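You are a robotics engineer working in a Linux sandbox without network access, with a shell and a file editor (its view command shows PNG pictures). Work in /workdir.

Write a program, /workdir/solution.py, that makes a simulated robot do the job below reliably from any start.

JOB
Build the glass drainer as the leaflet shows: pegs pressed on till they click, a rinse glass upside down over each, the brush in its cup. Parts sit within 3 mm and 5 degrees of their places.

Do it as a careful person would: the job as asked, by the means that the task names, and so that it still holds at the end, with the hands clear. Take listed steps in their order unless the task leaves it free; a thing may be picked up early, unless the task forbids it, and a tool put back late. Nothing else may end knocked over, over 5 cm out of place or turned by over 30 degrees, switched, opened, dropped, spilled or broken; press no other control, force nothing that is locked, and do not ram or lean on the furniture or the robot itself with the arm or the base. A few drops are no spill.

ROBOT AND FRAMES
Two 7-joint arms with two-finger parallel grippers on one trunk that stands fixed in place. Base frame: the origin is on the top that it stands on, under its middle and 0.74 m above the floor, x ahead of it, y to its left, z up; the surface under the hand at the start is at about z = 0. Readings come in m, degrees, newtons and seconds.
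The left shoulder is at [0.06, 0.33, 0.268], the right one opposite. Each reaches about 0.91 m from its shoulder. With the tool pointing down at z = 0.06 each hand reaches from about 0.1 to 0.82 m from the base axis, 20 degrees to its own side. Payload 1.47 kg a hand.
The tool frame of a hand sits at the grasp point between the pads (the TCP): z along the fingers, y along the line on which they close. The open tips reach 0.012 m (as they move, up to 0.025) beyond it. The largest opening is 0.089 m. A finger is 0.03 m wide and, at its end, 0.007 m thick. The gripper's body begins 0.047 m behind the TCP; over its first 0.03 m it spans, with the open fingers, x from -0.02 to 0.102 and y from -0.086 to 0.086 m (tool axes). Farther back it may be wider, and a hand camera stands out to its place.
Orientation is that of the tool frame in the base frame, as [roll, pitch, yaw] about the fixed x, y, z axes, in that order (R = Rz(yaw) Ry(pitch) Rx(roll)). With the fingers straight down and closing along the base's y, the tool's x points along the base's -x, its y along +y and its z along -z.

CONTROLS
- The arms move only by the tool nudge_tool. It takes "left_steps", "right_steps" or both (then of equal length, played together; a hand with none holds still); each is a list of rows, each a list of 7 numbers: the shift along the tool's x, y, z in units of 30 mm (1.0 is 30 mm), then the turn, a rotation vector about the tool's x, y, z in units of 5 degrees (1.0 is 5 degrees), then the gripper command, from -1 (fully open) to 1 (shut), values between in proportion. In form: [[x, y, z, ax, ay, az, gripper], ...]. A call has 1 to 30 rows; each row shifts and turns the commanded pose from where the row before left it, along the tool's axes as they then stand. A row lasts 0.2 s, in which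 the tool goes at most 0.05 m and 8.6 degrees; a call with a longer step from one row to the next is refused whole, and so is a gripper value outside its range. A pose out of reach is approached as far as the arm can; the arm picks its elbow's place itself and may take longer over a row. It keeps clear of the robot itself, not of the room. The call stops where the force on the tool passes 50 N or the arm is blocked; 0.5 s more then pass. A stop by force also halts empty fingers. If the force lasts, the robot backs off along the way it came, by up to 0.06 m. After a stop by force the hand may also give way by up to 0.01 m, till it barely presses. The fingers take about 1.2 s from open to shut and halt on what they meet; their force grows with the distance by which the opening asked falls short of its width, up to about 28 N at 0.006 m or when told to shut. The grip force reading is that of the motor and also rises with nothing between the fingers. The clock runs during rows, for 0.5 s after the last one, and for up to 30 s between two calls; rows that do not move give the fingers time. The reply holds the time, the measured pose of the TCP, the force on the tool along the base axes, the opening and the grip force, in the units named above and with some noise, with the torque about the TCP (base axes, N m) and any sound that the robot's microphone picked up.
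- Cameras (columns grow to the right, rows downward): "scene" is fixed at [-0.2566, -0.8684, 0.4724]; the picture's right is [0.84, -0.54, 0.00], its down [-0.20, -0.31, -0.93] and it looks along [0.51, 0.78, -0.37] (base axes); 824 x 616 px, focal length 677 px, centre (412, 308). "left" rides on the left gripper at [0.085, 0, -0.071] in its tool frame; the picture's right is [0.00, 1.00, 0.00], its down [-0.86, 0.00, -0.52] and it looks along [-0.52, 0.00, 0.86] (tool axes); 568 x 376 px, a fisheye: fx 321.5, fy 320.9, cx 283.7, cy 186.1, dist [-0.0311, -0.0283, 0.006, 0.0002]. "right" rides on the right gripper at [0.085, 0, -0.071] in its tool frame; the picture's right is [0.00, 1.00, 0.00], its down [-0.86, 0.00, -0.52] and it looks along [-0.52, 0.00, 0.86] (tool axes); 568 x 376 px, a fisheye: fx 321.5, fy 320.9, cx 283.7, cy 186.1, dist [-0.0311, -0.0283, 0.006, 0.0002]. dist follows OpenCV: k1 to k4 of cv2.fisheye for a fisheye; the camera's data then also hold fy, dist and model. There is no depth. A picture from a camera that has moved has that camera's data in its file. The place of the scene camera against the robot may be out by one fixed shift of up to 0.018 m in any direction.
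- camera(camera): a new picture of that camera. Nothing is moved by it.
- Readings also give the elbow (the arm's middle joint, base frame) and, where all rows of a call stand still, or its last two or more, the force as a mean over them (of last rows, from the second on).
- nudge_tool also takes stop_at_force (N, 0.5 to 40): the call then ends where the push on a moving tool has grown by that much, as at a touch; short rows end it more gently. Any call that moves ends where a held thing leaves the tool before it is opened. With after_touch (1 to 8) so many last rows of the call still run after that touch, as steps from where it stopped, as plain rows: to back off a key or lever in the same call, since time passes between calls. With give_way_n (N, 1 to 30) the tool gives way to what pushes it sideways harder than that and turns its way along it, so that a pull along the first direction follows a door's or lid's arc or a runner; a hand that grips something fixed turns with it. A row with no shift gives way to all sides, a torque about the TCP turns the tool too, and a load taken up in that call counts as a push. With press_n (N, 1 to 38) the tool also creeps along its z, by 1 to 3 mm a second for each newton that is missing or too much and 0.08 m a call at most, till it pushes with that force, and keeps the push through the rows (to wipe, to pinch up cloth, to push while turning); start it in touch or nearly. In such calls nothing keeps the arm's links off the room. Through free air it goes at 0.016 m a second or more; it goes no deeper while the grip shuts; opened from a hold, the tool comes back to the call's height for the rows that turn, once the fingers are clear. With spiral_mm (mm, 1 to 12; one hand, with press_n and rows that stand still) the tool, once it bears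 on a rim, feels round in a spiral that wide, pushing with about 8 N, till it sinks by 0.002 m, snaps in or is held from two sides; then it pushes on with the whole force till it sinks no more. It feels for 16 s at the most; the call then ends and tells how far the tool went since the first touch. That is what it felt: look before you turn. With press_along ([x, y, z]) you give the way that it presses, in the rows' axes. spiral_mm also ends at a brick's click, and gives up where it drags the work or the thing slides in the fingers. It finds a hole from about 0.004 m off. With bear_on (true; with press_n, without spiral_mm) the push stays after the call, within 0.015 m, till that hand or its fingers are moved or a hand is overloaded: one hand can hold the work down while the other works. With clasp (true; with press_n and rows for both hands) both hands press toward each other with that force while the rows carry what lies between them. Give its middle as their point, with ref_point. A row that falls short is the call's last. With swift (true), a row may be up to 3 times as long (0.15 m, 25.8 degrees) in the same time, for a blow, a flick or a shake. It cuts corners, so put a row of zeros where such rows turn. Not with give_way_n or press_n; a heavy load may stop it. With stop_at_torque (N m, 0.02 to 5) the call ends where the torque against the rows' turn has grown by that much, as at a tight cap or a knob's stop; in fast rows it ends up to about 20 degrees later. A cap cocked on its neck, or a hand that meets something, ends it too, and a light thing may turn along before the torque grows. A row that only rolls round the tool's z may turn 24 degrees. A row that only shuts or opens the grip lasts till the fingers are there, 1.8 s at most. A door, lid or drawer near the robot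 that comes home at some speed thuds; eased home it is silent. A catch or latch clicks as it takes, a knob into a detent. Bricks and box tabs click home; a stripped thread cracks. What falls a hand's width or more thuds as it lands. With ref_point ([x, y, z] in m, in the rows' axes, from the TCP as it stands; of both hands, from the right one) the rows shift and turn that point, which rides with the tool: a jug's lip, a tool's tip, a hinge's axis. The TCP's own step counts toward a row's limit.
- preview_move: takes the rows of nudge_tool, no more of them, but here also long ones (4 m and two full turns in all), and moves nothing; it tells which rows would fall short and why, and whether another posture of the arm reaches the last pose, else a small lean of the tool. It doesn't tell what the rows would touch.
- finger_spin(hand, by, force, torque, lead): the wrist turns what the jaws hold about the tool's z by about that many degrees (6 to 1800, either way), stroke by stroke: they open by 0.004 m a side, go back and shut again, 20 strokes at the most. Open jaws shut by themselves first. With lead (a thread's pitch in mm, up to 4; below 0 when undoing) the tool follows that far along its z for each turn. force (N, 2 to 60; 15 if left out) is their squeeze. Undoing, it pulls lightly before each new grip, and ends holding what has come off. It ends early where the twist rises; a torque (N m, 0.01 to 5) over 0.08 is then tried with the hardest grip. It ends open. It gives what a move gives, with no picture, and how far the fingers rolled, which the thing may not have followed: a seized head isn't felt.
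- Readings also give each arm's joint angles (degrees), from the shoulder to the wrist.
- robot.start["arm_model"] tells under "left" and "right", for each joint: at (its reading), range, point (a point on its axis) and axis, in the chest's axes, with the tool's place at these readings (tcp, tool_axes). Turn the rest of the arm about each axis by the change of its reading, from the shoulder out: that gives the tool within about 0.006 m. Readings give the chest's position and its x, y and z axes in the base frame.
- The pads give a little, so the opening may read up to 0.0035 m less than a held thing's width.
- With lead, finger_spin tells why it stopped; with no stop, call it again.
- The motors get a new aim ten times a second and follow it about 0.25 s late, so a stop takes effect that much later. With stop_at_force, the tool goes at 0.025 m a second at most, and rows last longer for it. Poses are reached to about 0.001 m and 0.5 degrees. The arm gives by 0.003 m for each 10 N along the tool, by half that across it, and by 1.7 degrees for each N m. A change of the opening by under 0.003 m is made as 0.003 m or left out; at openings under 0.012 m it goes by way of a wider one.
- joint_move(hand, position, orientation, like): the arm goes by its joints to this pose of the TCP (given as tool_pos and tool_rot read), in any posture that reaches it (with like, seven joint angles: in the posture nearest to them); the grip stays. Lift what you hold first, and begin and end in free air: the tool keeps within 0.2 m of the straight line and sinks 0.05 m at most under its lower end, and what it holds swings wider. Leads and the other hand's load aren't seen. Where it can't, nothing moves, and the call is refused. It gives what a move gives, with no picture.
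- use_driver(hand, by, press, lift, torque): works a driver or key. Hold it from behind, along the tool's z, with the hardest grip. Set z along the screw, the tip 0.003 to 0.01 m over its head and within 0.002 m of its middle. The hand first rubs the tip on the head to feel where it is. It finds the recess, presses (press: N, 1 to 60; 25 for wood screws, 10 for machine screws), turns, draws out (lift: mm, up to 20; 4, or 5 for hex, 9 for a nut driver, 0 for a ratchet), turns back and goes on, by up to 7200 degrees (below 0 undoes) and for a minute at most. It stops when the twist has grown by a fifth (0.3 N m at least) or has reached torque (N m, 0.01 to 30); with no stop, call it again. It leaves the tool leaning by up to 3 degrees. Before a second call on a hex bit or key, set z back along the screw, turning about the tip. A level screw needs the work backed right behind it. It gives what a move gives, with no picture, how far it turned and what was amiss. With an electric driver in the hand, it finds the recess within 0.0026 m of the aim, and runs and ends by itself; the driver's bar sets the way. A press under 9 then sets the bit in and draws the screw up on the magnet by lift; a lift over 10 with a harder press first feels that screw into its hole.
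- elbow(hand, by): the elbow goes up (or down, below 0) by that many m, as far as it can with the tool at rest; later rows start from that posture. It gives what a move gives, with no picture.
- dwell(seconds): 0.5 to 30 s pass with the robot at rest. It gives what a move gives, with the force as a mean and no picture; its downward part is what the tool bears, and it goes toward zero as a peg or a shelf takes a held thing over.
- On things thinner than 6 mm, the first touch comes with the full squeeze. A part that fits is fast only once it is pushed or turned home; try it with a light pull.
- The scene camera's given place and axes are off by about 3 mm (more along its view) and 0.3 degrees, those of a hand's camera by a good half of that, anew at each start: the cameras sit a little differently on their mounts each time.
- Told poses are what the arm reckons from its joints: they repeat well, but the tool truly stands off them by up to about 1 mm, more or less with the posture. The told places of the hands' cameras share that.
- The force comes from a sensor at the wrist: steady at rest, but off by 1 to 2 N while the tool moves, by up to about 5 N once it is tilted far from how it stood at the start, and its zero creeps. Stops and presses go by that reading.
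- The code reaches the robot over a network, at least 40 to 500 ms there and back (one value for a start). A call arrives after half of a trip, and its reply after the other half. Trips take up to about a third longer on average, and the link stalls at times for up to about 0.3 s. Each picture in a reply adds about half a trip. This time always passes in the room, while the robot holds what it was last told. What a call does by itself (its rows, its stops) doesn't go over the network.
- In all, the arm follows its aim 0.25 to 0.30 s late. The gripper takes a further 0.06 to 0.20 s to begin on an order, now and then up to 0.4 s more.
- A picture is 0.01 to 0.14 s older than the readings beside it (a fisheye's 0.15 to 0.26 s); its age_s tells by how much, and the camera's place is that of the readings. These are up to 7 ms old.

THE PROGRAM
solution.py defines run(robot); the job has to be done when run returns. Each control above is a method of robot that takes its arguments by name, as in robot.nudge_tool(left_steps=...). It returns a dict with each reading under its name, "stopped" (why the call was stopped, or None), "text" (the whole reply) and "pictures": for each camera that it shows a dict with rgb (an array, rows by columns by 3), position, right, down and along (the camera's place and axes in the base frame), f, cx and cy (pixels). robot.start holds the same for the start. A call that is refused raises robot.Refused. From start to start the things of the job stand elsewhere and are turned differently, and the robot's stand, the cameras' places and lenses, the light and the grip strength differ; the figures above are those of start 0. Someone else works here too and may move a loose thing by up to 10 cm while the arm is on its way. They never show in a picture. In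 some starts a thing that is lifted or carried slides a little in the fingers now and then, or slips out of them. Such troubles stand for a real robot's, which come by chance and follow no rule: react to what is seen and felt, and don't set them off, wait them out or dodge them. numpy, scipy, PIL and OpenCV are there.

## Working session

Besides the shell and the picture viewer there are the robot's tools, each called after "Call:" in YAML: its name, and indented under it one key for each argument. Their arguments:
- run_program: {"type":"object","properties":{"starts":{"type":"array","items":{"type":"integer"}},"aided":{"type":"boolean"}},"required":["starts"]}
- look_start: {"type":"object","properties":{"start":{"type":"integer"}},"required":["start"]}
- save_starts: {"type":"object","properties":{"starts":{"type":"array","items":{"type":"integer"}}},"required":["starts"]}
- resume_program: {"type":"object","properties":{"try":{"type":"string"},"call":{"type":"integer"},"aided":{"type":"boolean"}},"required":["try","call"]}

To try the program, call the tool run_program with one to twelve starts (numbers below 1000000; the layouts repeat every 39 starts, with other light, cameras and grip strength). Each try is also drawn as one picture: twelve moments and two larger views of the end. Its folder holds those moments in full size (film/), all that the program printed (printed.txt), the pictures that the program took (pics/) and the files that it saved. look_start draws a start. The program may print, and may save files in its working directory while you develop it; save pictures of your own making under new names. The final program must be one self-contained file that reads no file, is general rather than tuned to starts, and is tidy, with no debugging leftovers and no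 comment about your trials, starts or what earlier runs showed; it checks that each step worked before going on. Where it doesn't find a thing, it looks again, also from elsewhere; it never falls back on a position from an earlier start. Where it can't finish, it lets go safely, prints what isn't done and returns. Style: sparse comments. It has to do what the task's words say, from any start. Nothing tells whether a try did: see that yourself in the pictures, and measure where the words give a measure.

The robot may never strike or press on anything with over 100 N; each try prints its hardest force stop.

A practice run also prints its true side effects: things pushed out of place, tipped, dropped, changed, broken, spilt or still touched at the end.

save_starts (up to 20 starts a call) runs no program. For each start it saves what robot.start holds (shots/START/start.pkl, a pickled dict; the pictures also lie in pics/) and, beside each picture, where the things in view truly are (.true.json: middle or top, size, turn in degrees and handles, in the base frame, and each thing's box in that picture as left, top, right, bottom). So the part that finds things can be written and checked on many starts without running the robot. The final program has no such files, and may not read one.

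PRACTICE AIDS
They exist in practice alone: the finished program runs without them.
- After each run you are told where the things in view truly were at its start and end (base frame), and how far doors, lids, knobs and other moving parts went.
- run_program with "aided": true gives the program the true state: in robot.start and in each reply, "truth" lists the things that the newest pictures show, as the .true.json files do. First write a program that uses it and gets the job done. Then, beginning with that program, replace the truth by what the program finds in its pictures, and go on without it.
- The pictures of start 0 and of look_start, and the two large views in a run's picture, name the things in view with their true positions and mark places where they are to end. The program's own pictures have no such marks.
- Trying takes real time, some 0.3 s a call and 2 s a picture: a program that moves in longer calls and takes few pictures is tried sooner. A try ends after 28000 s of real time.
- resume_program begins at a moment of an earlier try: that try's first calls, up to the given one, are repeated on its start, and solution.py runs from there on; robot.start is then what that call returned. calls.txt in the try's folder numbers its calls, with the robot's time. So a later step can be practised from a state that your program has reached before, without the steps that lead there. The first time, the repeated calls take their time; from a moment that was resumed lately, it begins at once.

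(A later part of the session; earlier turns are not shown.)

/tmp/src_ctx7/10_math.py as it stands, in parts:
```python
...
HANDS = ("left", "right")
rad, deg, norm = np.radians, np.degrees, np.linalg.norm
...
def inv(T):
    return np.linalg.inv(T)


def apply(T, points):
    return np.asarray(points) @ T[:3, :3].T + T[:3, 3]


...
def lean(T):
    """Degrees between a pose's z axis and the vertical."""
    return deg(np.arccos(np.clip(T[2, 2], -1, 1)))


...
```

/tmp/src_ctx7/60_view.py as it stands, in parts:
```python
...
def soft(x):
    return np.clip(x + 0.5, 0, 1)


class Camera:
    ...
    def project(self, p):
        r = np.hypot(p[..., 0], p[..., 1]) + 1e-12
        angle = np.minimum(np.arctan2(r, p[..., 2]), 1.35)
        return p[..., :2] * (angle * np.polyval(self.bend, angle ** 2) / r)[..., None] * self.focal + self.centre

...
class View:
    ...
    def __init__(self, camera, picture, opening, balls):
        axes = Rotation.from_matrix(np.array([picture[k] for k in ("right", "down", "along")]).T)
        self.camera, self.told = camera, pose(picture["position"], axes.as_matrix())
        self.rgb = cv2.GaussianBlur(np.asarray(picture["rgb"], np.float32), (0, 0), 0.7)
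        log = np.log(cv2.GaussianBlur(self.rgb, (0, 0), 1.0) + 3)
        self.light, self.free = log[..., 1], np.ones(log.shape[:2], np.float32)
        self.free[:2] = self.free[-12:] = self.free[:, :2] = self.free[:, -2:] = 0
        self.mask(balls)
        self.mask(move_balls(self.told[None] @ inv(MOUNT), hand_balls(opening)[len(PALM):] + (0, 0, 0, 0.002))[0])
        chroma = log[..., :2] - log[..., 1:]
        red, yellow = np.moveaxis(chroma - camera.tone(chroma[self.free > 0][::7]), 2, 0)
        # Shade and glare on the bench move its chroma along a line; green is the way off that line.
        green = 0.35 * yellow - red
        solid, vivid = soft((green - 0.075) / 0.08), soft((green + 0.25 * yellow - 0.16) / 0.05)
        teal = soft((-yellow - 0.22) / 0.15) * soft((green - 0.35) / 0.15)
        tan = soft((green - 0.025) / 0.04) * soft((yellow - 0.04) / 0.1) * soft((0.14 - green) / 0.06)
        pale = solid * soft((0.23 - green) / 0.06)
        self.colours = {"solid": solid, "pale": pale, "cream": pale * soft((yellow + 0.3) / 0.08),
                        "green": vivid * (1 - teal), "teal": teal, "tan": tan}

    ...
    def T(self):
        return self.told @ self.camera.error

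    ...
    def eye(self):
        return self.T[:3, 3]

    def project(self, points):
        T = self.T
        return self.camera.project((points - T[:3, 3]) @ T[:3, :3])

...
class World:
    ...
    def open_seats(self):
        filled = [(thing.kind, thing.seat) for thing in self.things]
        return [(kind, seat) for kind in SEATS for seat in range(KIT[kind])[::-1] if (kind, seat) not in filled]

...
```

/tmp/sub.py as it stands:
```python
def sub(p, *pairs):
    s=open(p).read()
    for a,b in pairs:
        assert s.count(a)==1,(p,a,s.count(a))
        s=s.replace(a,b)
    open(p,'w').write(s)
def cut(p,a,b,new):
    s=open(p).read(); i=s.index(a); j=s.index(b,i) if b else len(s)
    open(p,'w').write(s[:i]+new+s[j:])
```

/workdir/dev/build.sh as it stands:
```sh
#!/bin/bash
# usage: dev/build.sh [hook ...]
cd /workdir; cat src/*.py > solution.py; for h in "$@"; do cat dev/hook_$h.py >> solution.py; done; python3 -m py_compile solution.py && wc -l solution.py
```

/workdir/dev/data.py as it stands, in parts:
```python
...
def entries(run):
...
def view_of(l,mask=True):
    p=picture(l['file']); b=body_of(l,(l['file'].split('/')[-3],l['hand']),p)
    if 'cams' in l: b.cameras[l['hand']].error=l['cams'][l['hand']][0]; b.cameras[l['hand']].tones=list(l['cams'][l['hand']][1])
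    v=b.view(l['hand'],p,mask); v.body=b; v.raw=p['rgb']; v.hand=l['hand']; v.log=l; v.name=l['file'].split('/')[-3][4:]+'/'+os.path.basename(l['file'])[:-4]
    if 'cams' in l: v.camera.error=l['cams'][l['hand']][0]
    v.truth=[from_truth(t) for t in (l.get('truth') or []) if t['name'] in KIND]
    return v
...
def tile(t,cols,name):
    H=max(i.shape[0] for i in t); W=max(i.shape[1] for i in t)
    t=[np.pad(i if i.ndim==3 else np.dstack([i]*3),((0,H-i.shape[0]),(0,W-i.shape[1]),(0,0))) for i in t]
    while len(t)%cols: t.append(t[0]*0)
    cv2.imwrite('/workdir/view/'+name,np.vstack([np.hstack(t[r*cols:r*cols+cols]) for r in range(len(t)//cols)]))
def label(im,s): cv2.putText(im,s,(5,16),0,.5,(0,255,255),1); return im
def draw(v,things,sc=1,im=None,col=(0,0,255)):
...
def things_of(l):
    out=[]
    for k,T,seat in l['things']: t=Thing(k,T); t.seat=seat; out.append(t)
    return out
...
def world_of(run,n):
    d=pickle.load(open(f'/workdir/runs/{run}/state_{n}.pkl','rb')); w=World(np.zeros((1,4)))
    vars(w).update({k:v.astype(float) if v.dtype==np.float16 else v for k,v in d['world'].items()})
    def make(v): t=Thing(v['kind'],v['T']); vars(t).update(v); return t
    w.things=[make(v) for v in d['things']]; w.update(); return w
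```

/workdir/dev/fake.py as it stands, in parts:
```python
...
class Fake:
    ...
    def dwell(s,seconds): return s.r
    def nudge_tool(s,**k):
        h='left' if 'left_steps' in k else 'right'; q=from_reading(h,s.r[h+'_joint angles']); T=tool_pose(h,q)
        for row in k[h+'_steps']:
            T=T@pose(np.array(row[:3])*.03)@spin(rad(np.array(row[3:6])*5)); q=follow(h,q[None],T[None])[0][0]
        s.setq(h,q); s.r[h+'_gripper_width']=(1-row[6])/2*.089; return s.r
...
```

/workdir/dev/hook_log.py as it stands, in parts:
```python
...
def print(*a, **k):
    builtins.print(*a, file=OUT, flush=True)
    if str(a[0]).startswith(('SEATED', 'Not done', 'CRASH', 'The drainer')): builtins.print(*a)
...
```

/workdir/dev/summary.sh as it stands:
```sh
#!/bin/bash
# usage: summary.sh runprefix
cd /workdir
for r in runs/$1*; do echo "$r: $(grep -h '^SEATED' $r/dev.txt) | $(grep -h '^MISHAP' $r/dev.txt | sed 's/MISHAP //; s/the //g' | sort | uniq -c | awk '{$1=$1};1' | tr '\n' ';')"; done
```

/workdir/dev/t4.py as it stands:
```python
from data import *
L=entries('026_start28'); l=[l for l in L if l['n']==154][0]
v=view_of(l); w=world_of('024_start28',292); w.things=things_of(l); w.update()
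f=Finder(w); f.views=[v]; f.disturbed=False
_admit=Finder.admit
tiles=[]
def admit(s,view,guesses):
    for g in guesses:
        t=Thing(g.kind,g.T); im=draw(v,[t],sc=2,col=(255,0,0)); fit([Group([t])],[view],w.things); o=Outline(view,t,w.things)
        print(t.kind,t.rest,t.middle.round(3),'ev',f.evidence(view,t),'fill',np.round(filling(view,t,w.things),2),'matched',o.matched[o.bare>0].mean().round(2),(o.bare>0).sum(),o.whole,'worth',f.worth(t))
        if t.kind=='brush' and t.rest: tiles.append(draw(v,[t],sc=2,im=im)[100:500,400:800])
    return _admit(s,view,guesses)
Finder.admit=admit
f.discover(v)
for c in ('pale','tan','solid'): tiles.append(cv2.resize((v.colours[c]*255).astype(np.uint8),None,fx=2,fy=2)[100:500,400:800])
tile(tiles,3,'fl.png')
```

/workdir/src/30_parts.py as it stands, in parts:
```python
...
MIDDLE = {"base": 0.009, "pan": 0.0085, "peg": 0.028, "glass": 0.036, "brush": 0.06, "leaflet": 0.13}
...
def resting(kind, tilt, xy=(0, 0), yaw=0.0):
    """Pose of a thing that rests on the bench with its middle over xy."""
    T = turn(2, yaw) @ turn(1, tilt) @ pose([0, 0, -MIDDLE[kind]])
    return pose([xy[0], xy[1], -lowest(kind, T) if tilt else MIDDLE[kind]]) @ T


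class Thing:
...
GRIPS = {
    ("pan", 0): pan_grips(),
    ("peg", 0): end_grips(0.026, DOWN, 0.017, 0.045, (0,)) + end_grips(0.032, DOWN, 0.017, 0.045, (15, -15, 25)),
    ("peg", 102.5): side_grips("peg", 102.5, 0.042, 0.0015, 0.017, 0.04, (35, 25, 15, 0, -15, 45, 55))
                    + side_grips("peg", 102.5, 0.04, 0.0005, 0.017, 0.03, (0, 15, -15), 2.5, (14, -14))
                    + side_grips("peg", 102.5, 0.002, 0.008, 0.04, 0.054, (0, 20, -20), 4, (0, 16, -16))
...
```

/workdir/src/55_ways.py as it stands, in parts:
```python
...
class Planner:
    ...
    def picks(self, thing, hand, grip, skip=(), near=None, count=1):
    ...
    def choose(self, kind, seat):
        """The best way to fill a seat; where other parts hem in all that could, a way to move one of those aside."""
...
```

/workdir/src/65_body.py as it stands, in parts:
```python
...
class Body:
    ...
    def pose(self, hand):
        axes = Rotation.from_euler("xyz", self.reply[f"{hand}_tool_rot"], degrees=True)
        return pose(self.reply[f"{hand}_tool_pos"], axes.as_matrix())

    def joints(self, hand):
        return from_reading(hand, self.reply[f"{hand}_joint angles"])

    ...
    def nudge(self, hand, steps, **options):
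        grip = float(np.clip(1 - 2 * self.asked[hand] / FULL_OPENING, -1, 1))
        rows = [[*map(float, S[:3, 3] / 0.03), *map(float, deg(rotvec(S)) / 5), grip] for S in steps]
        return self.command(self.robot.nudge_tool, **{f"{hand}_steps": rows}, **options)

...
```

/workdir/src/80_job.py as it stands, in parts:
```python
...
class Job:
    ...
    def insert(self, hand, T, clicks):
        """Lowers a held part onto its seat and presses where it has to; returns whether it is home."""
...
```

```bash
cd /workdir && python3 - <<'EOF'
import sys; sys.path.insert(0,'/tmp')
from sub import *
sub('src/60_view.py',('tan = soft((green - 0.025) / 0.04) * soft((yellow - 0.04) / 0.1) * soft((0.14 - green) / 0.06)','tan = soft((green - 0.035) / 0.04) * soft((yellow + 0.08) / 0.1) * soft((0.15 - green) / 0.06)'))
EOF
cd dev; python3 t4.py; python3 t5.py | cut -c1-200 | awk '{print $1,$12,$NF}' | tr '\n' ';'; cat > t1.py <<'EOF'
from data import *
w=world_of('024_start28',292)
t=Thing('brush',resting('brush',88,(.3,-.15),20)); w.things=[x for x in w.things if x.kind in('base','leaflet')]+[t]
pl=Planner(w)
for g in GRIPS['brush',88]: print(g.width,g.cost,[len(pl.picks(t,h,g)) for h in HANDS],end=' | ')
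way=pl.choose('brush',0); print(way.hand,way.cost,way.second and way.second.T.round(3),way.stop)
EOF
python3 t1.py
```

```text
peg 102.5 [ 0.425 -0.054  0.014] ev -0.5 fill [0.97 0.92] matched 0.31 32 43 worth 0.0
peg 0 [ 0.413 -0.061  0.028] ev -0.5 fill [1.   0.89] matched 0.49 36 38 worth 0.0
brush 0 [ 0.385 -0.057  0.06 ] ev -0.5 fill [1.   0.86] matched 0.41 25 38 worth 0.0
brush 88 [ 0.424 -0.1    0.015] ev 0.8588492119857726 fill [1.   0.96] matched 0.86 35 35 worth 0.7557873065474798
start23 0.98 0.01;start24 0.93 0.01;start25 0.94 0.01;start26 0.96 0.02;start27 0.96 0.01;start28 0.96 0.00;start30 0.96 0.05;start31 0.55 0.00;start32 0.85 0.03;start33 0.93 0.01;start34 0.99 0.02;start5 0.92 0.01;start28 0.97 0.01;0.026 0.0 [1, 1] | 0.026 0.0 [1, 1] | 0.026 0.3333333333333333 [1, 1] | 0.026 0.3333333333333333 [1, 1] | 0.026 0.3333333333333333 [1, 1] | 0.026 0.3333333333333333 [1, 1] | 0.032 4.0 [1, 1] | 0.032 4.0 [1, 1] | 0.032 4.333333333333333 [0, 0] | 0.032 4.333333333333333 [1, 1] | 0.032 4.333333333333333 [1, 1] | 0.032 4.333333333333333 [1, 1] | 0.026 5.0 [1, 1] | 0.026 5.0 [1, 1] | 0.032 5.0 [1, 1] | 0.032 5.0 [1, 1] | left 0.0009541517657904254 [[ 1.     0.     0.     0.   ]
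 [ 0.    -1.    -0.     0.   ]
 [ 0.     0.    -1.     0.113]
 [ 0.     0.     0.     1.   ]] None
```

```bash
cd /workdir && cat > dev/hook_slip.py <<'EOF'

# ---- dev only: let parts go on their way, to practise recovery
_swing = Body.swing_to
COUNT = {}
def w_swing(self, hand, q):
    hold = self.holds[hand]
    if hold and self.world.open_seats():
        key = self.world.open_seats()[0]
        rng = np.random.default_rng(int(self.reply['time'] * 10))
        COUNT.setdefault(key, int(rng.integers(1, {'pan': 4, 'peg': 7, 'glass': 7, 'brush': 4}[key[0]])))
        COUNT[key] -= 1
        if COUNT[key] == 0:
            _swing(self, hand, self.joints(hand) + rng.uniform(.2, 1) * (q - self.joints(hand)))
            P = self.pose(hand) @ inv(hold.G)
            print('TEST DROP', hold.thing.kind, apply(P, MIDDLE[hold.thing.kind] * Z).round(3), 'lean %.0f' % lean(P))
            self.robot.nudge_tool(**{hand + '_steps': [[0, 0, 0, 0, 0, 0, min(1, 1 - 2 * min(hold.width + .012, .089) / .089)]]})
            self.robot.dwell(seconds=1)
            self.nudge(hand, [np.eye(4)])
    return _swing(self, hand, q)
Body.swing_to = w_swing
EOF
dev/build.sh log slip; cp -r src /tmp/src_ctx8
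```

```text
2250 solution.py
```

Call:
run_program:
  starts: [35,36,37,38,0,2,20,19]
  aided: true

```text
start 35: the program ran to its end; ended at 282 s after 141 calls; force stops 0; side effects: none; picture: runs/027_start35/film.png
truly, at the start (base frame, m): drip pan middle [0.579, 0.409, 0.009], turned 147.0 degrees; rinse glass middle [0.165, 0.208, 0.036], turned 171.0 degrees; rinse glass middle [0.388, -0.018, 0.036], turned -160.0 degrees; rinse glass middle [0.296, 0.228, 0.036], turned 34.0 degrees; glass brush middle [0.091, -0.08, 0.06], turned -17.0 degrees; drying peg middle [0.364, 0.281, 0.014], turned 98.0 degrees; drying peg middle [0.216, 0.364, 0.014], turned 9.0 degrees; drying peg middle [0.504, 0.124, 0.014], turned -141.0 degrees; glass drainer leaflet middle [0.628, -0.032, 0.133], turned -133.0 degrees; drainer base middle [0.396, 0.17, 0.024], turned -135.0 degrees
truly, at the end (base frame, m): drip pan middle [0.525, 0.184, 0.021], turned 45.0 degrees; rinse glass middle [0.165, 0.208, 0.036], turned 171.0 degrees; rinse glass middle [0.388, -0.018, 0.036], turned -160.0 degrees; rinse glass middle [0.296, 0.228, 0.036], turned 34.0 degrees; glass brush middle [0.091, -0.08, 0.06], turned -17.0 degrees; drying peg middle [0.364, 0.281, 0.014], turned 98.0 degrees; drying peg middle [0.216, 0.364, 0.014], turned 9.0 degrees; drying peg middle [0.495, 0.023, 0.014], turned -140.0 degrees; drainer base middle [0.396, 0.17, 0.024], turned -135.0 degrees; glass drainer leaflet middle [0.628, -0.032, 0.133], turned -133.0 degrees; kitchen roll middle [0.241, -0.495, 0.115], turned -135.0 degrees
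Not done: pan 1, peg 1, peg 2, peg 3, glass 1, glass 2, glass 3, brush 1 (no pan was found that can be brought to the base)
SEATED 0 calls 141 pictures 36 wall 515 cpu 75

start 36: the program ran to its end; ended at 378 s after 222 calls; force stops 0; side effects: none; picture: runs/027_start36/film.png
truly, at the start (base frame, m): drip pan middle [0.264, 0.465, 0.009], turned -143.0 degrees; rinse glass middle [0.147, 0.232, 0.036], turned 53.0 degrees; rinse glass middle [0.436, 0.133, 0.036], turned 135.0 degrees; rinse glass middle [0.377, 0.015, 0.036], turned 8.0 degrees; glass brush middle [0.146, 0.024, 0.06], turned 107.0 degrees; drying peg middle [0.644, 0.362, 0.014], turned 135.0 degrees; drying peg middle [0.531, 0.473, 0.014], turned -118.0 degrees; drying peg middle [0.662, 0.452, 0.014], turned -110.0 degrees; drainer base middle [0.396, 0.241, 0.024], turned -135.0 degrees; glass drainer leaflet middle [0.651, 0.041, 0.133], turned -131.0 degrees
truly, at the end (base frame, m): drip pan middle [0.376, 0.307, 0.026], turned -135.0 degrees; rinse glass middle [0.147, 0.232, 0.036], turned 53.0 degrees; rinse glass middle [0.436, 0.133, 0.036], turned 135.0 degrees; rinse glass middle [0.377, 0.015, 0.036], turned 8.0 degrees; glass brush middle [0.146, 0.024, 0.06], turned 107.0 degrees; drying peg middle [0.644, 0.362, 0.014], turned 135.0 degrees; drying peg middle [0.531, 0.473, 0.014], turned -118.0 degrees; drying peg middle [0.662, 0.452, 0.014], turned -110.0 degrees; drainer base middle [0.396, 0.241, 0.024], turned -135.0 degrees; glass drainer leaflet middle [0.651, 0.041, 0.133], turned -131.0 degrees
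Not done: pan 1, peg 1, peg 2, peg 3, glass 1, glass 2, glass 3, brush 1 (no pan was found that can be brought to the base)
SEATED 0 calls 222 pictures 51 wall 710 cpu 108

start 37: the program ran to its end; ended at 3358 s after 1880 calls; force stops 0; side effects: none; picture: runs/027_start37/film.png
truly, at the start (base frame, m): drip pan middle [0.466, 0.493, 0.009], turned -45.0 degrees; rinse glass middle [0.228, 0.33, 0.036], turned 172.0 degrees; rinse glass middle [0.316, -0.068, 0.036], turned 133.0 degrees; rinse glass middle [0.404, 0.108, 0.036], turned 127.0 degrees; glass brush middle [0.083, 0.153, 0.06], turned -84.0 degrees; drying peg middle [0.345, 0.358, 0.014], turned -86.0 degrees; drying peg middle [0.613, 0.293, 0.014], turned -101.0 degrees; drying peg middle [0.574, 0.569, 0.014], turned -21.0 degrees; glass drainer leaflet middle [0.597, 0.052, 0.133], turned -140.0 degrees; drainer base middle [0.396, 0.24, 0.024], turned -135.0 degrees
truly, at the end (base frame, m): drip pan middle [0.411, 0.255, 0.031], turned -134.0 degrees; rinse glass middle [0.228, 0.33, 0.036], turned 172.0 degrees; rinse glass middle [0.316, -0.068, 0.036], turned 133.0 degrees; rinse glass middle [0.404, 0.108, 0.036], turned 127.0 degrees; glass brush middle [0.083, 0.153, 0.06], turned -84.0 degrees; drying peg middle [0.345, 0.358, 0.014], turned -86.0 degrees; drying peg middle [0.613, 0.293, 0.014], turned -101.0 degrees; drying peg middle [0.574, 0.569, 0.014], turned -21.0 degrees; drainer base middle [0.396, 0.24, 0.024], turned -135.0 degrees; glass drainer leaflet middle [0.597, 0.052, 0.133], turned -140.0 degrees
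Not done: pan 1, peg 1, peg 2, peg 3, glass 1, glass 2, glass 3, brush 1 (no pan was found that can be brought to the base)
SEATED 0 calls 1880 pictures 391 wall 5335 cpu 781

start 38: the program ran to its end; ended at 1707 s after 896 calls; force stops 3, the hardest at 61 N; side effects: dr glass1 was dropped, not set down; dr pan was dropped, not set down; dr glass0 was dropped, not set down; picture: runs/027_start38/film.png
truly, at the start (base frame, m): drip pan middle [0.389, 0.567, 0.009], turned -123.0 degrees; rinse glass middle [0.266, 0.358, 0.036], turned -146.0 degrees; rinse glass middle [0.122, 0.067, 0.036], turned -93.0 degrees; rinse glass middle [0.175, -0.095, 0.036], turned -78.0 degrees; glass brush middle [0.369, 0.072, 0.06], turned -60.0 degrees; drying peg middle [0.504, 0.399, 0.014], turned 129.0 degrees; drying peg middle [0.412, 0.144, 0.014], turned -93.0 degrees; drying peg middle [0.578, 0.323, 0.014], turned 74.0 degrees; glass drainer leaflet middle [0.542, 0.026, 0.133], turned -134.0 degrees; drainer base middle [0.325, 0.241, 0.024], turned -135.0 degrees
truly, at the end (base frame, m): drip pan middle [0.341, 0.256, 0.031], turned -136.0 degrees; rinse glass middle [0.341, 0.257, 0.062], turned 64.0 degrees; rinse glass middle [0.391, 0.306, 0.062], turned 71.0 degrees; rinse glass middle [0.291, 0.207, 0.062], turned 137.0 degrees; glass brush middle [0.246, 0.161, 0.082], turned 180.0 degrees; drying peg middle [0.39, 0.306, 0.054], turned -23.0 degrees; drying peg middle [0.341, 0.256, 0.054], turned -161.0 degrees; drying peg middle [0.291, 0.207, 0.054], turned 28.0 degrees; drainer base middle [0.325, 0.241, 0.024], turned -135.0 degrees; glass drainer leaflet middle [0.542, 0.026, 0.133], turned -134.0 degrees
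The drainer is built.
SEATED 8 calls 895 pictures 146 wall 3141 cpu 602

start 0: the program ran to its end; ended at 444 s after 242 calls; force stops 0; side effects: none; picture: runs/027_start0/film.png
truly, at the start (base frame, m): drip pan middle [0.108, 0.174, 0.009], turned 4.0 degrees; rinse glass middle [0.414, -0.245, 0.036], turned 41.0 degrees; rinse glass middle [0.346, -0.406, 0.036], turned 0.0 degrees; rinse glass middle [0.2, -0.418, 0.036], turned 141.0 degrees; glass brush middle [0.306, -0.473, 0.06], turned -98.0 degrees; drying peg middle [0.144, -0.118, 0.014], turned 128.0 degrees; drying peg middle [0.383, -0.137, 0.014], turned 91.0 degrees; drying peg middle [0.145, 0.052, 0.014], turned 164.0 degrees; glass drainer leaflet middle [0.593, -0.293, 0.133], turned -89.0 degrees; drainer base middle [0.26, -0.2, 0.024], turned -90.0 degrees
truly, at the end (base frame, m): drip pan middle [0.322, -0.169, 0.025], turned -90.0 degrees; rinse glass middle [0.414, -0.245, 0.036], turned 41.0 degrees; rinse glass middle [0.346, -0.406, 0.036], turned 0.0 degrees; rinse glass middle [0.2, -0.418, 0.036], turned 141.0 degrees; glass brush middle [0.306, -0.473, 0.06], turned -98.0 degrees; drying peg middle [0.144, -0.118, 0.014], turned 128.0 degrees; drying peg middle [0.383, -0.137, 0.014], turned 92.0 degrees; drying peg middle [0.145, 0.052, 0.014], turned 164.0 degrees; drainer base middle [0.26, -0.2, 0.024], turned -90.0 degrees; glass drainer leaflet middle [0.593, -0.293, 0.133], turned -89.0 degrees
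Not done: pan 1, peg 1, peg 2, peg 3, glass 1, glass 2, glass 3, brush 1 (no pan was found that can be brought to the base)
SEATED 0 calls 242 pictures 67 wall 877 cpu 164

start 2: the program ran to its end; ended at 1566 s after 832 calls; force stops 0; side effects: none; picture: runs/027_start2/film.png
truly, at the start (base frame, m): drip pan middle [0.592, 0.537, 0.009], turned -123.0 degrees; rinse glass middle [0.18, 0.33, 0.036], turned 147.0 degrees; rinse glass middle [0.309, 0.052, 0.036], turned -145.0 degrees; rinse glass middle [0.159, 0.085, 0.036], turned -67.0 degrees; glass brush middle [0.35, -0.081, 0.06], turned -130.0 degrees; drying peg middle [0.719, 0.416, 0.014], turned 138.0 degrees; drying peg middle [0.357, 0.506, 0.014], turned 36.0 degrees; drying peg middle [0.344, 0.398, 0.014], turned 7.0 degrees; glass drainer leaflet middle [0.669, 0.086, 0.133], turned -134.0 degrees; drainer base middle [0.396, 0.241, 0.024], turned -135.0 degrees
truly, at the end (base frame, m): drip pan middle [0.412, 0.257, 0.031], turned -135.0 degrees; rinse glass middle [0.412, 0.256, 0.062], turned -31.0 degrees; rinse glass middle [0.461, 0.305, 0.062], turned -32.0 degrees; rinse glass middle [0.363, 0.207, 0.062], turned -167.0 degrees; glass brush middle [0.316, 0.161, 0.082], turned 135.0 degrees; drying peg middle [0.461, 0.306, 0.054], turned -165.0 degrees; drying peg middle [0.362, 0.207, 0.054], turned -30.0 degrees; drying peg middle [0.411, 0.256, 0.054], turned 74.0 degrees
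The drainer is built.
SEATED 8 calls 832 pictures 126 wall 2683 cpu 520

start 20: the program ran to its end; ended at 529 s after 281 calls; force stops 0; side effects: none; picture: runs/027_start20/film.png
truly, at the start (base frame, m): drip pan middle [0.468, 0.532, 0.009], turned 23.0 degrees; rinse glass middle [0.516, 0.066, 0.036], turned -138.0 degrees; rinse glass middle [0.236, 0.23, 0.036], turned -130.0 degrees; rinse glass middle [0.217, -0.049, 0.036], turned -48.0 degrees; glass brush middle [0.045, 0.193, 0.06], turned -40.0 degrees; drying peg middle [0.689, 0.362, 0.014], turned -67.0 degrees; drying peg middle [0.319, 0.292, 0.014], turned -7.0 degrees; drying peg middle [0.583, 0.268, 0.014], turned -28.0 degrees; drainer base middle [0.396, 0.17, 0.024], turned -135.0 degrees; glass drainer leaflet middle [0.562, -0.117, 0.133], turned -132.0 degrees
truly, at the end (base frame, m): drip pan middle [0.41, 0.282, 0.023], turned 45.0 degrees; rinse glass middle [0.516, 0.066, 0.036], turned -138.0 degrees; rinse glass middle [0.236, 0.23, 0.036], turned -130.0 degrees; rinse glass middle [0.217, -0.049, 0.036], turned -48.0 degrees; glass brush middle [0.045, 0.193, 0.06], turned -40.0 degrees; drying peg middle [0.689, 0.362, 0.014], turned -67.0 degrees; drying peg middle [0.316, 0.294, 0.014], turned -4.0 degrees; drying peg middle [0.583, 0.268, 0.014], turned -28.0 degrees; drainer base middle [0.396, 0.17, 0.024], turned -135.0 degrees; glass drainer leaflet middle [0.562, -0.117, 0.133], turned -132.0 degrees
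Not done: pan 1, peg 1, peg 2, peg 3, glass 1, glass 2, glass 3, brush 1 (no pan was found that can be brought to the base)
SEATED 0 calls 281 pictures 69 wall 981 cpu 170

start 19: the program ran to its end; ended at 473 s after 261 calls; force stops 0; side effects: none; picture: runs/027_start19/film.png
truly, at the start (base frame, m): drip pan middle [0.416, 0.465, 0.009], turned -46.0 degrees; rinse glass middle [0.132, -0.077, 0.036], turned -162.0 degrees; rinse glass middle [0.149, 0.228, 0.036], turned -20.0 degrees; rinse glass middle [0.016, 0.169, 0.036], turned -140.0 degrees; glass brush middle [0.136, -0.203, 0.06], turned 18.0 degrees; drying peg middle [0.233, 0.34, 0.014], turned 152.0 degrees; drying peg middle [0.384, 0.32, 0.014], turned -101.0 degrees; drying peg middle [0.439, 0.269, 0.014], turned -152.0 degrees; glass drainer leaflet middle [0.518, 0.065, 0.133], turned -131.0 degrees; drainer base middle [0.254, 0.17, 0.024], turned -135.0 degrees
truly, at the end (base frame, m): drip pan middle [0.387, 0.206, 0.025], turned -119.0 degrees; rinse glass middle [0.132, -0.077, 0.036], turned -162.0 degrees; rinse glass middle [0.149, 0.228, 0.036], turned -20.0 degrees; rinse glass middle [0.016, 0.169, 0.036], turned -140.0 degrees; glass brush middle [0.136, -0.203, 0.06], turned 18.0 degrees; drying peg middle [0.233, 0.34, 0.014], turned 152.0 degrees; drying peg middle [0.355, 0.335, 0.014], turned -168.0 degrees; drying peg middle [0.467, 0.203, 0.014], turned 77.0 degrees; glass drainer leaflet middle [0.518, 0.065, 0.133], turned -131.0 degrees; drainer base middle [0.254, 0.17, 0.024], turned -135.0 degrees
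Not done: pan 1, peg 1, peg 2, peg 3, glass 1, glass 2, glass 3, brush 1 (no pan was found that can be brought to the base)
SEATED 0 calls 261 pictures 70 wall 939 cpu 168
```

```bash
cd /workdir; dev/summary.sh 027; for s in 35 36 37 0 20 19 38 2; do echo "--- $s"; grep -A14 "TEST DROP pan" runs/027_start$s/dev.txt | cut -c1-210; done
```

```text
runs/027_start0: SEATED 0 calls 242 pictures 67 wall 877 cpu 164 | 4 left arm stopped short;7 no pan was found that can be brought to base;1 pan slipped from right hand;
runs/027_start19: SEATED 0 calls 261 pictures 70 wall 939 cpu 168 | 8 no pan was found that can be brought to base;1 pan slipped from left hand;2 right arm stopped short;1 right fingers did not close on pan;
runs/027_start2: SEATED 8 calls 832 pictures 126 wall 2683 cpu 520 | 1 brush slipped from right hand;2 glass slipped from left hand;2 glass slipped from right hand;1 left arm does not find brush where it was;1 pan slipped from left hand;3 peg slipped from left hand;1 right arm does not find glass where it was;
runs/027_start20: SEATED 0 calls 281 pictures 69 wall 981 cpu 170 | 4 left arm stopped short;7 no pan was found that can be brought to base;1 pan slipped from left hand;
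runs/027_start35: SEATED 0 calls 141 pictures 36 wall 515 cpu 75 | 11 no pan was found that can be brought to base;1 pan slipped from left hand;
runs/027_start36: SEATED 0 calls 222 pictures 51 wall 710 cpu 108 | 3 left arm stopped short;8 no pan was found that can be brought to base;1 pan slipped from left hand;
runs/027_start37: SEATED 0 calls 1880 pictures 391 wall 5335 cpu 781 | 21 left arm finds no free way;11 no pan was found that can be brought to base;1 pan slipped from left hand;
runs/027_start38: SEATED 8 calls 895 pictures 146 wall 3141 cpu 602 | 1 brush slipped from right hand;4 glass slipped from right hand;1 pan slipped from left hand;5 peg slipped from left hand;4 right arm did not get where it was sent;
--- 35
TEST DROP pan [0.473 0.229 0.188] lean 2
#75 t148 nudge l w_swing<travel  p[0.473, 0.2291, 0.1956] F[-0.1, -0.3, -0.1] w0.0888 heard: thud
MISHAP the pan slipped from the left hand
  #87 inspect match 0.78 err[0.2, -0.2, -15.0] -0.1deg
== #87 t169 advance ('pan', 0)
#101 searched study [('peg', [0.495, 0.023, 0.015], np.False_, 'err[-0.4, -0.1, 0.6] tilt 102/103')]
MISHAP no pan was found that can be brought to the base
== #104 t207 advance ('pan', 0)
#114 searched study [('pan', [0.525, 0.184, 0.02], np.True_, 'err[0.3, 0.5, -0.6] 0.1deg')]
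MISHAP no pan was found that can be brought to the base
== #117 t238 advance ('pan', 0)
MISHAP no pan was found that can be brought to the base
== #120 t243 advance ('pan', 0)
MISHAP no pan was found that can be brought to the base
== #123 t249 advance ('pan', 0)
--- 36
TEST DROP pan [0.407 0.276 0.179] lean 0
#81 t140 nudge l w_swing<travel  p[0.4091, 0.2792, 0.1896] F[0.7, 0.5, 0.1] w0.0888 heard: thud
MISHAP the pan slipped from the left hand
  #93 inspect match 0.66 err[1.0, -0.1, -15.0] 0.0deg
#96 searched 1 gl[0.377,0.014] pe[0.644,0.361] pe[0.662,0.452] pe[0.531,0.473] le[0.652,0.037] gl[0.148,0.232] br[0.146,0.025] gl[0.436,0.132] ba[0.395,0.24] pa[0.375,0.307] missing []
== #96 t165 advance ('pan', 0)
#105 searched study [('pan', [0.374, 0.307, 0.024], np.True_, 'err[0.3, -0.5, -0.6] -0.0deg')]
  way left pan [0.374 0.307 0.024] tilt 24  cost 1.4
  #110 confirm pan ev 0.35 moved 0.3 0.1deg err[0.4, -0.6, -0.3] -0.0deg
  #113 confirm pan ev 0.35 moved 0.3 0.2deg err[0.5, -0.8, -0.1] -0.1deg
#114 t202 nudge l take<build {'stop_at_force': 6} p[0.3723, 0.3098, 0.0445] F[0.5, 0.6, -0.5] w0.0888 stopped in row 3 (left hand): touch
MISHAP the left arm stopped short
== #120 t210 advance ('pan', 0)
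MISHAP no pan was found that can be brought to the base
  #130 inspect match 0.67 err[1.0, 0.0, -15.0] 0.1deg
--- 37
TEST DROP pan [0.412 0.255 0.1  ] lean 0
MISHAP the pan slipped from the left hand
#154 searched 16 gl[0.404,0.109] pe[0.573,0.567] pe[0.345,0.358] pe[0.612,0.293] le[0.598,0.05] gl[0.316,-0.069] br[0.085,0.153] gl[0.229,0.33] missing ['base', 'pan']
== #154 t273 advance ('pan', 0)
MISHAP the left arm finds no free way
MISHAP the left arm finds no free way
#238 searched 19 gl[0.404,0.109] pe[0.574,0.569] pe[0.345,0.358] pe[0.612,0.293] le[0.598,0.05] gl[0.316,-0.069] br[0.085,0.153] gl[0.229,0.33] missing ['base', 'pan']
MISHAP no pan was found that can be brought to the base
MISHAP the left arm finds no free way
MISHAP the left arm finds no free way
#319 searched 15 gl[0.404,0.109] pe[0.574,0.569] pe[0.345,0.358] pe[0.612,0.293] le[0.597,0.054] gl[0.316,-0.069] br[0.085,0.153] gl[0.229,0.33] pa[0.413,0.256] pe[0.499,0.284] missing ['base']
== #319 t564 advance ('pan', 0)
MISHAP the left arm finds no free way
#400 searched 17 gl[0.404,0.109] pe[0.574,0.569] pe[0.345,0.358] pe[0.612,0.293] le[0.597,0.053] gl[0.316,-0.069] br[0.085,0.153] gl[0.229,0.33] pa[0.413,0.256] pe[0.502,0.287] missing ['base']
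#410 searched study [('pan', [0.411, 0.255, 0.03], np.True_, 'err[0.4, 0.4, -0.8] -0.4deg')]
--- 0
TEST DROP pan [ 0.263 -0.168  0.181] lean 0
#63 t105 nudge r w_swing<travel  p[0.2625, -0.1676, 0.1882] F[-0.2, 0.2, 0.0] w0.089 heard: thud
MISHAP the pan slipped from the right hand
== #69 t112 advance ('pan', 0)
#78 searched study [('pan', [0.317, -0.17, 0.028], np.True_, 'err[0.2, 0.1, 0.6] -0.0deg')]
MISHAP no pan was found that can be brought to the base
== #81 t136 advance ('pan', 0)
#90 searched study [('pan', [0.317, -0.17, 0.028], np.True_, 'err[0.4, 0.4, 1.1] 0.1deg')]
MISHAP no pan was found that can be brought to the base
== #93 t164 advance ('pan', 0)
#102 searched study [('pan', [0.317, -0.17, 0.028], np.True_, 'err[0.3, 0.2, 0.5] -0.1deg')]
  way left pan [ 0.317 -0.17   0.028] tilt 30  cost 5.2
  #110 confirm pan ev 0.34 moved 0.2 0.2deg err[0.2, 0.1, 0.6] -0.1deg
  #113 confirm pan ev 0.38 moved 0.2 0.1deg err[0.2, -0.1, 0.7] -0.0deg
#114 t204 nudge l take<build {'stop_at_force': 6} p[0.3231, -0.1977, 0.0447] F[-0.3, 0.3, 1.7] w0.0893 stopped in row 3 (left hand): touch
--- 20
TEST DROP pan [0.445 0.242 0.18 ] lean 1
#70 t124 nudge l w_swing<travel  p[0.4455, 0.2425, 0.1879] F[0.3, 0.1, -0.1] w0.0888 heard: thud
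MISHAP the pan slipped from the left hand
== #76 t132 advance ('pan', 0)
#86 searched study [('pan', [0.402, 0.287, 0.021], np.True_, 'err[-0.5, 0.0, -0.0] 0.3deg')]
MISHAP no pan was found that can be brought to the base
== #89 t161 advance ('pan', 0)
#98 searched study [('pan', [0.402, 0.287, 0.021], np.True_, 'err[-0.2, 0.1, 0.4] 0.3deg')]
  way left pan [0.402 0.287 0.021] tilt 17  cost 2.4
  #108 confirm pan ev 0.58 moved 0.7 0.1deg err[-0.4, 0.4, -0.2] 0.3deg
  #111 confirm pan ev 0.54 moved 0.4 0.1deg err[-0.3, 0.7, -0.5] 0.4deg
#112 t208 nudge l take<build {'stop_at_force': 6} p[0.3998, 0.2895, 0.0405] F[0.3, -0.1, -0.4] w0.0888 stopped in row 3 (left hand): touch
MISHAP the left arm stopped short
== #126 t227 advance ('pan', 0)
#138 searched study [('pan', [0.404, 0.285, 0.021], np.True_, 'err[0.1, -0.1, -0.7] -0.1deg')]
--- 19
TEST DROP pan [0.339 0.229 0.188] lean 0
#80 t131 nudge l w_swing<travel  p[0.3393, 0.2287, 0.1955] F[0.1, 0.1, 0.2] w0.0888 heard: thud
MISHAP the pan slipped from the left hand
  #94 inspect match 0.75 err[0.2, 0.1, -15.0] -0.2deg
#97 searched 1 le[0.519,0.064] pe[0.232,0.339] gl[0.016,0.17] gl[0.132,-0.076] gl[0.149,0.228] br[0.134,-0.203] pa[0.367,0.206] pe[0.465,0.202] ba[0.254,0.17] pe[0.355,0.334] missing []
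== #97 t156 advance ('pan', 0)
#104 POSTURE OFF 0.003 [[-27.0, -2.0, 12.0, 51.0, 1.0, 53.0, -46.0], [-12.0, -2.0, -4.0, 51.0, 0.0, 53.0, -46.0]]
#109 searched study [('peg', [0.466, 0.202, 0.014], np.False_, 'err[0.1, 0.2, -0.5] tilt 103/103')]
#118 searched study [('peg', [0.355, 0.334, 0.013], np.False_, 'err[0.0, -0.9, -0.8] tilt 103/103')]
MISHAP no pan was found that can be brought to the base
  #127 inspect match 0.90 err[-0.6, 1.2, -15.0] -0.4deg
== #127 t216 advance ('pan', 0)
#136 searched study [('pan', [0.366, 0.203, 0.027], np.True_, 'err[-0.6, -0.7, -1.7] 0.2deg')]
  way right pan [0.366 0.203 0.027] tilt 16  cost 0.2
  #143 confirm pan ev 0.52 moved 0.5 0.2deg err[-0.8, -0.8, -1.3] 0.2deg
--- 38
TEST DROP pan [0.405 0.481 0.183] lean 0
#69 t116 nudge l w_swing<travel  p[0.4055, 0.4822, 0.1906] F[0.0, -0.3, 0.0] w0.0888 heard: thud
MISHAP the pan slipped from the left hand
== #75 t124 advance ('pan', 0)
#85 searched study [('pan', [0.396, 0.486, 0.009], np.False_, 'err[-0.3, -0.4, -0.4] 0.3deg')]
  way left pan [0.396 0.486 0.009] tilt 0  cost 0.8
  #89 confirm pan ev 0.81 moved 0.5 0.0deg err[-0.7, -0.7, -0.4] 0.2deg
  #92 confirm pan ev 0.80 moved 0.1 0.0deg err[-0.6, -0.8, -0.4] 0.2deg
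  #94 t161 clasp pan 0.084 [0.396 0.485 0.017]
  #101 hold pan moved [-0.5, -0.1, 0.1] 0.3deg err[-0.8, -0.8, 0.3] -0.3deg was err[-0.4, -0.5, 0.4] -0.3deg
  #101 base moved [-0.0, -0.0, 0.0] 0.0deg match -1 err[1.1, -0.1, -15.0] -0.2deg
#105 t175 nudge l lower<insert {'stop_at_force': 3} p[0.3403, 0.2554, 0.0385] F[-0.6, 0.0, 1.1] w0.084 stopped in row 7 (left hand): touch
  lowered 0.3
  inserted True 0.3
  #113 inspect match 0.95 err[0.2, 0.0, -15.0] -0.1deg
--- 2
TEST DROP pan [0.593 0.537 0.114] lean 0
#60 t99 nudge l w_swing<travel  p[0.5935, 0.5374, 0.1225] F[0.1, 0.0, -0.2] w0.0888 heard: thud
MISHAP the pan slipped from the left hand
== #66 t106 advance ('pan', 0)
  way left pan [0.594 0.537 0.009] tilt 0  cost 0.1
  #72 confirm pan ev 0.80 moved 1.0 0.0deg err[0.2, -0.4, -0.5] 0.4deg
  #75 confirm pan ev 0.80 moved 0.1 0.0deg err[0.3, -0.4, -0.5] 0.4deg
  #77 t126 clasp pan 0.084 [0.594 0.535 0.016]
  #84 hold pan moved [-0.2, 0.1, 0.5] 0.1deg err[0.3, -0.3, 0.2] 0.1deg was err[0.3, -0.1, 0.7] 0.2deg
  #84 base moved [0.0, 0.0, 0.0] 0.0deg match -1 err[0.2, -0.1, -15.0] 0.1deg
#88 t140 nudge l lower<insert {'stop_at_force': 3} p[0.4113, 0.2571, 0.0385] F[0.9, 0.0, -0.6] w0.084 stopped in row 7 (left hand): touch
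  lowered -0.0
  inserted True -0.0
  #96 inspect match 0.95 err[-0.1, 0.1, -15.0] 0.1deg
== #96 t149 advance ('peg', 2)
```

```bash
cd /workdir/dev && cat > t2.py <<'EOF'
from data import *
tiles=[]
for s in (35,36,37,0,20,19):
    L=entries(f'027_start{s}'); got=0
    i0=next(i for i,l in enumerate(L) if l['who'][2]=='recover')
    c=[]
    for i,l in list(enumerate(L))[i0:i0+14]:
        tr=[o for o in l['truth'] if 'pan' in o['name']]
        if not tr: continue
        v=view_of(l); uv=v.project(np.array(tr[0]['centre'])); d=norm(v.eye-tr[0]['centre'])
        c.append((norm(uv-(284,150))/200+d*3,i,v,tr[0]))
    for _,i,v,tr in sorted(c,key=lambda x:x[0])[:2]:
        tiles.append(cv2.resize(label(draw(v,things_of(L[min(i+1,len(L)-1)])),f"{s} #{L[i]['n']} {tr['centre']} tilt {tr['tilt']}"),None,fx=.75,fy=.75))
tile(tiles,4,'fl.png')
EOF
python3 t2.py
```

```text
(no output)
```

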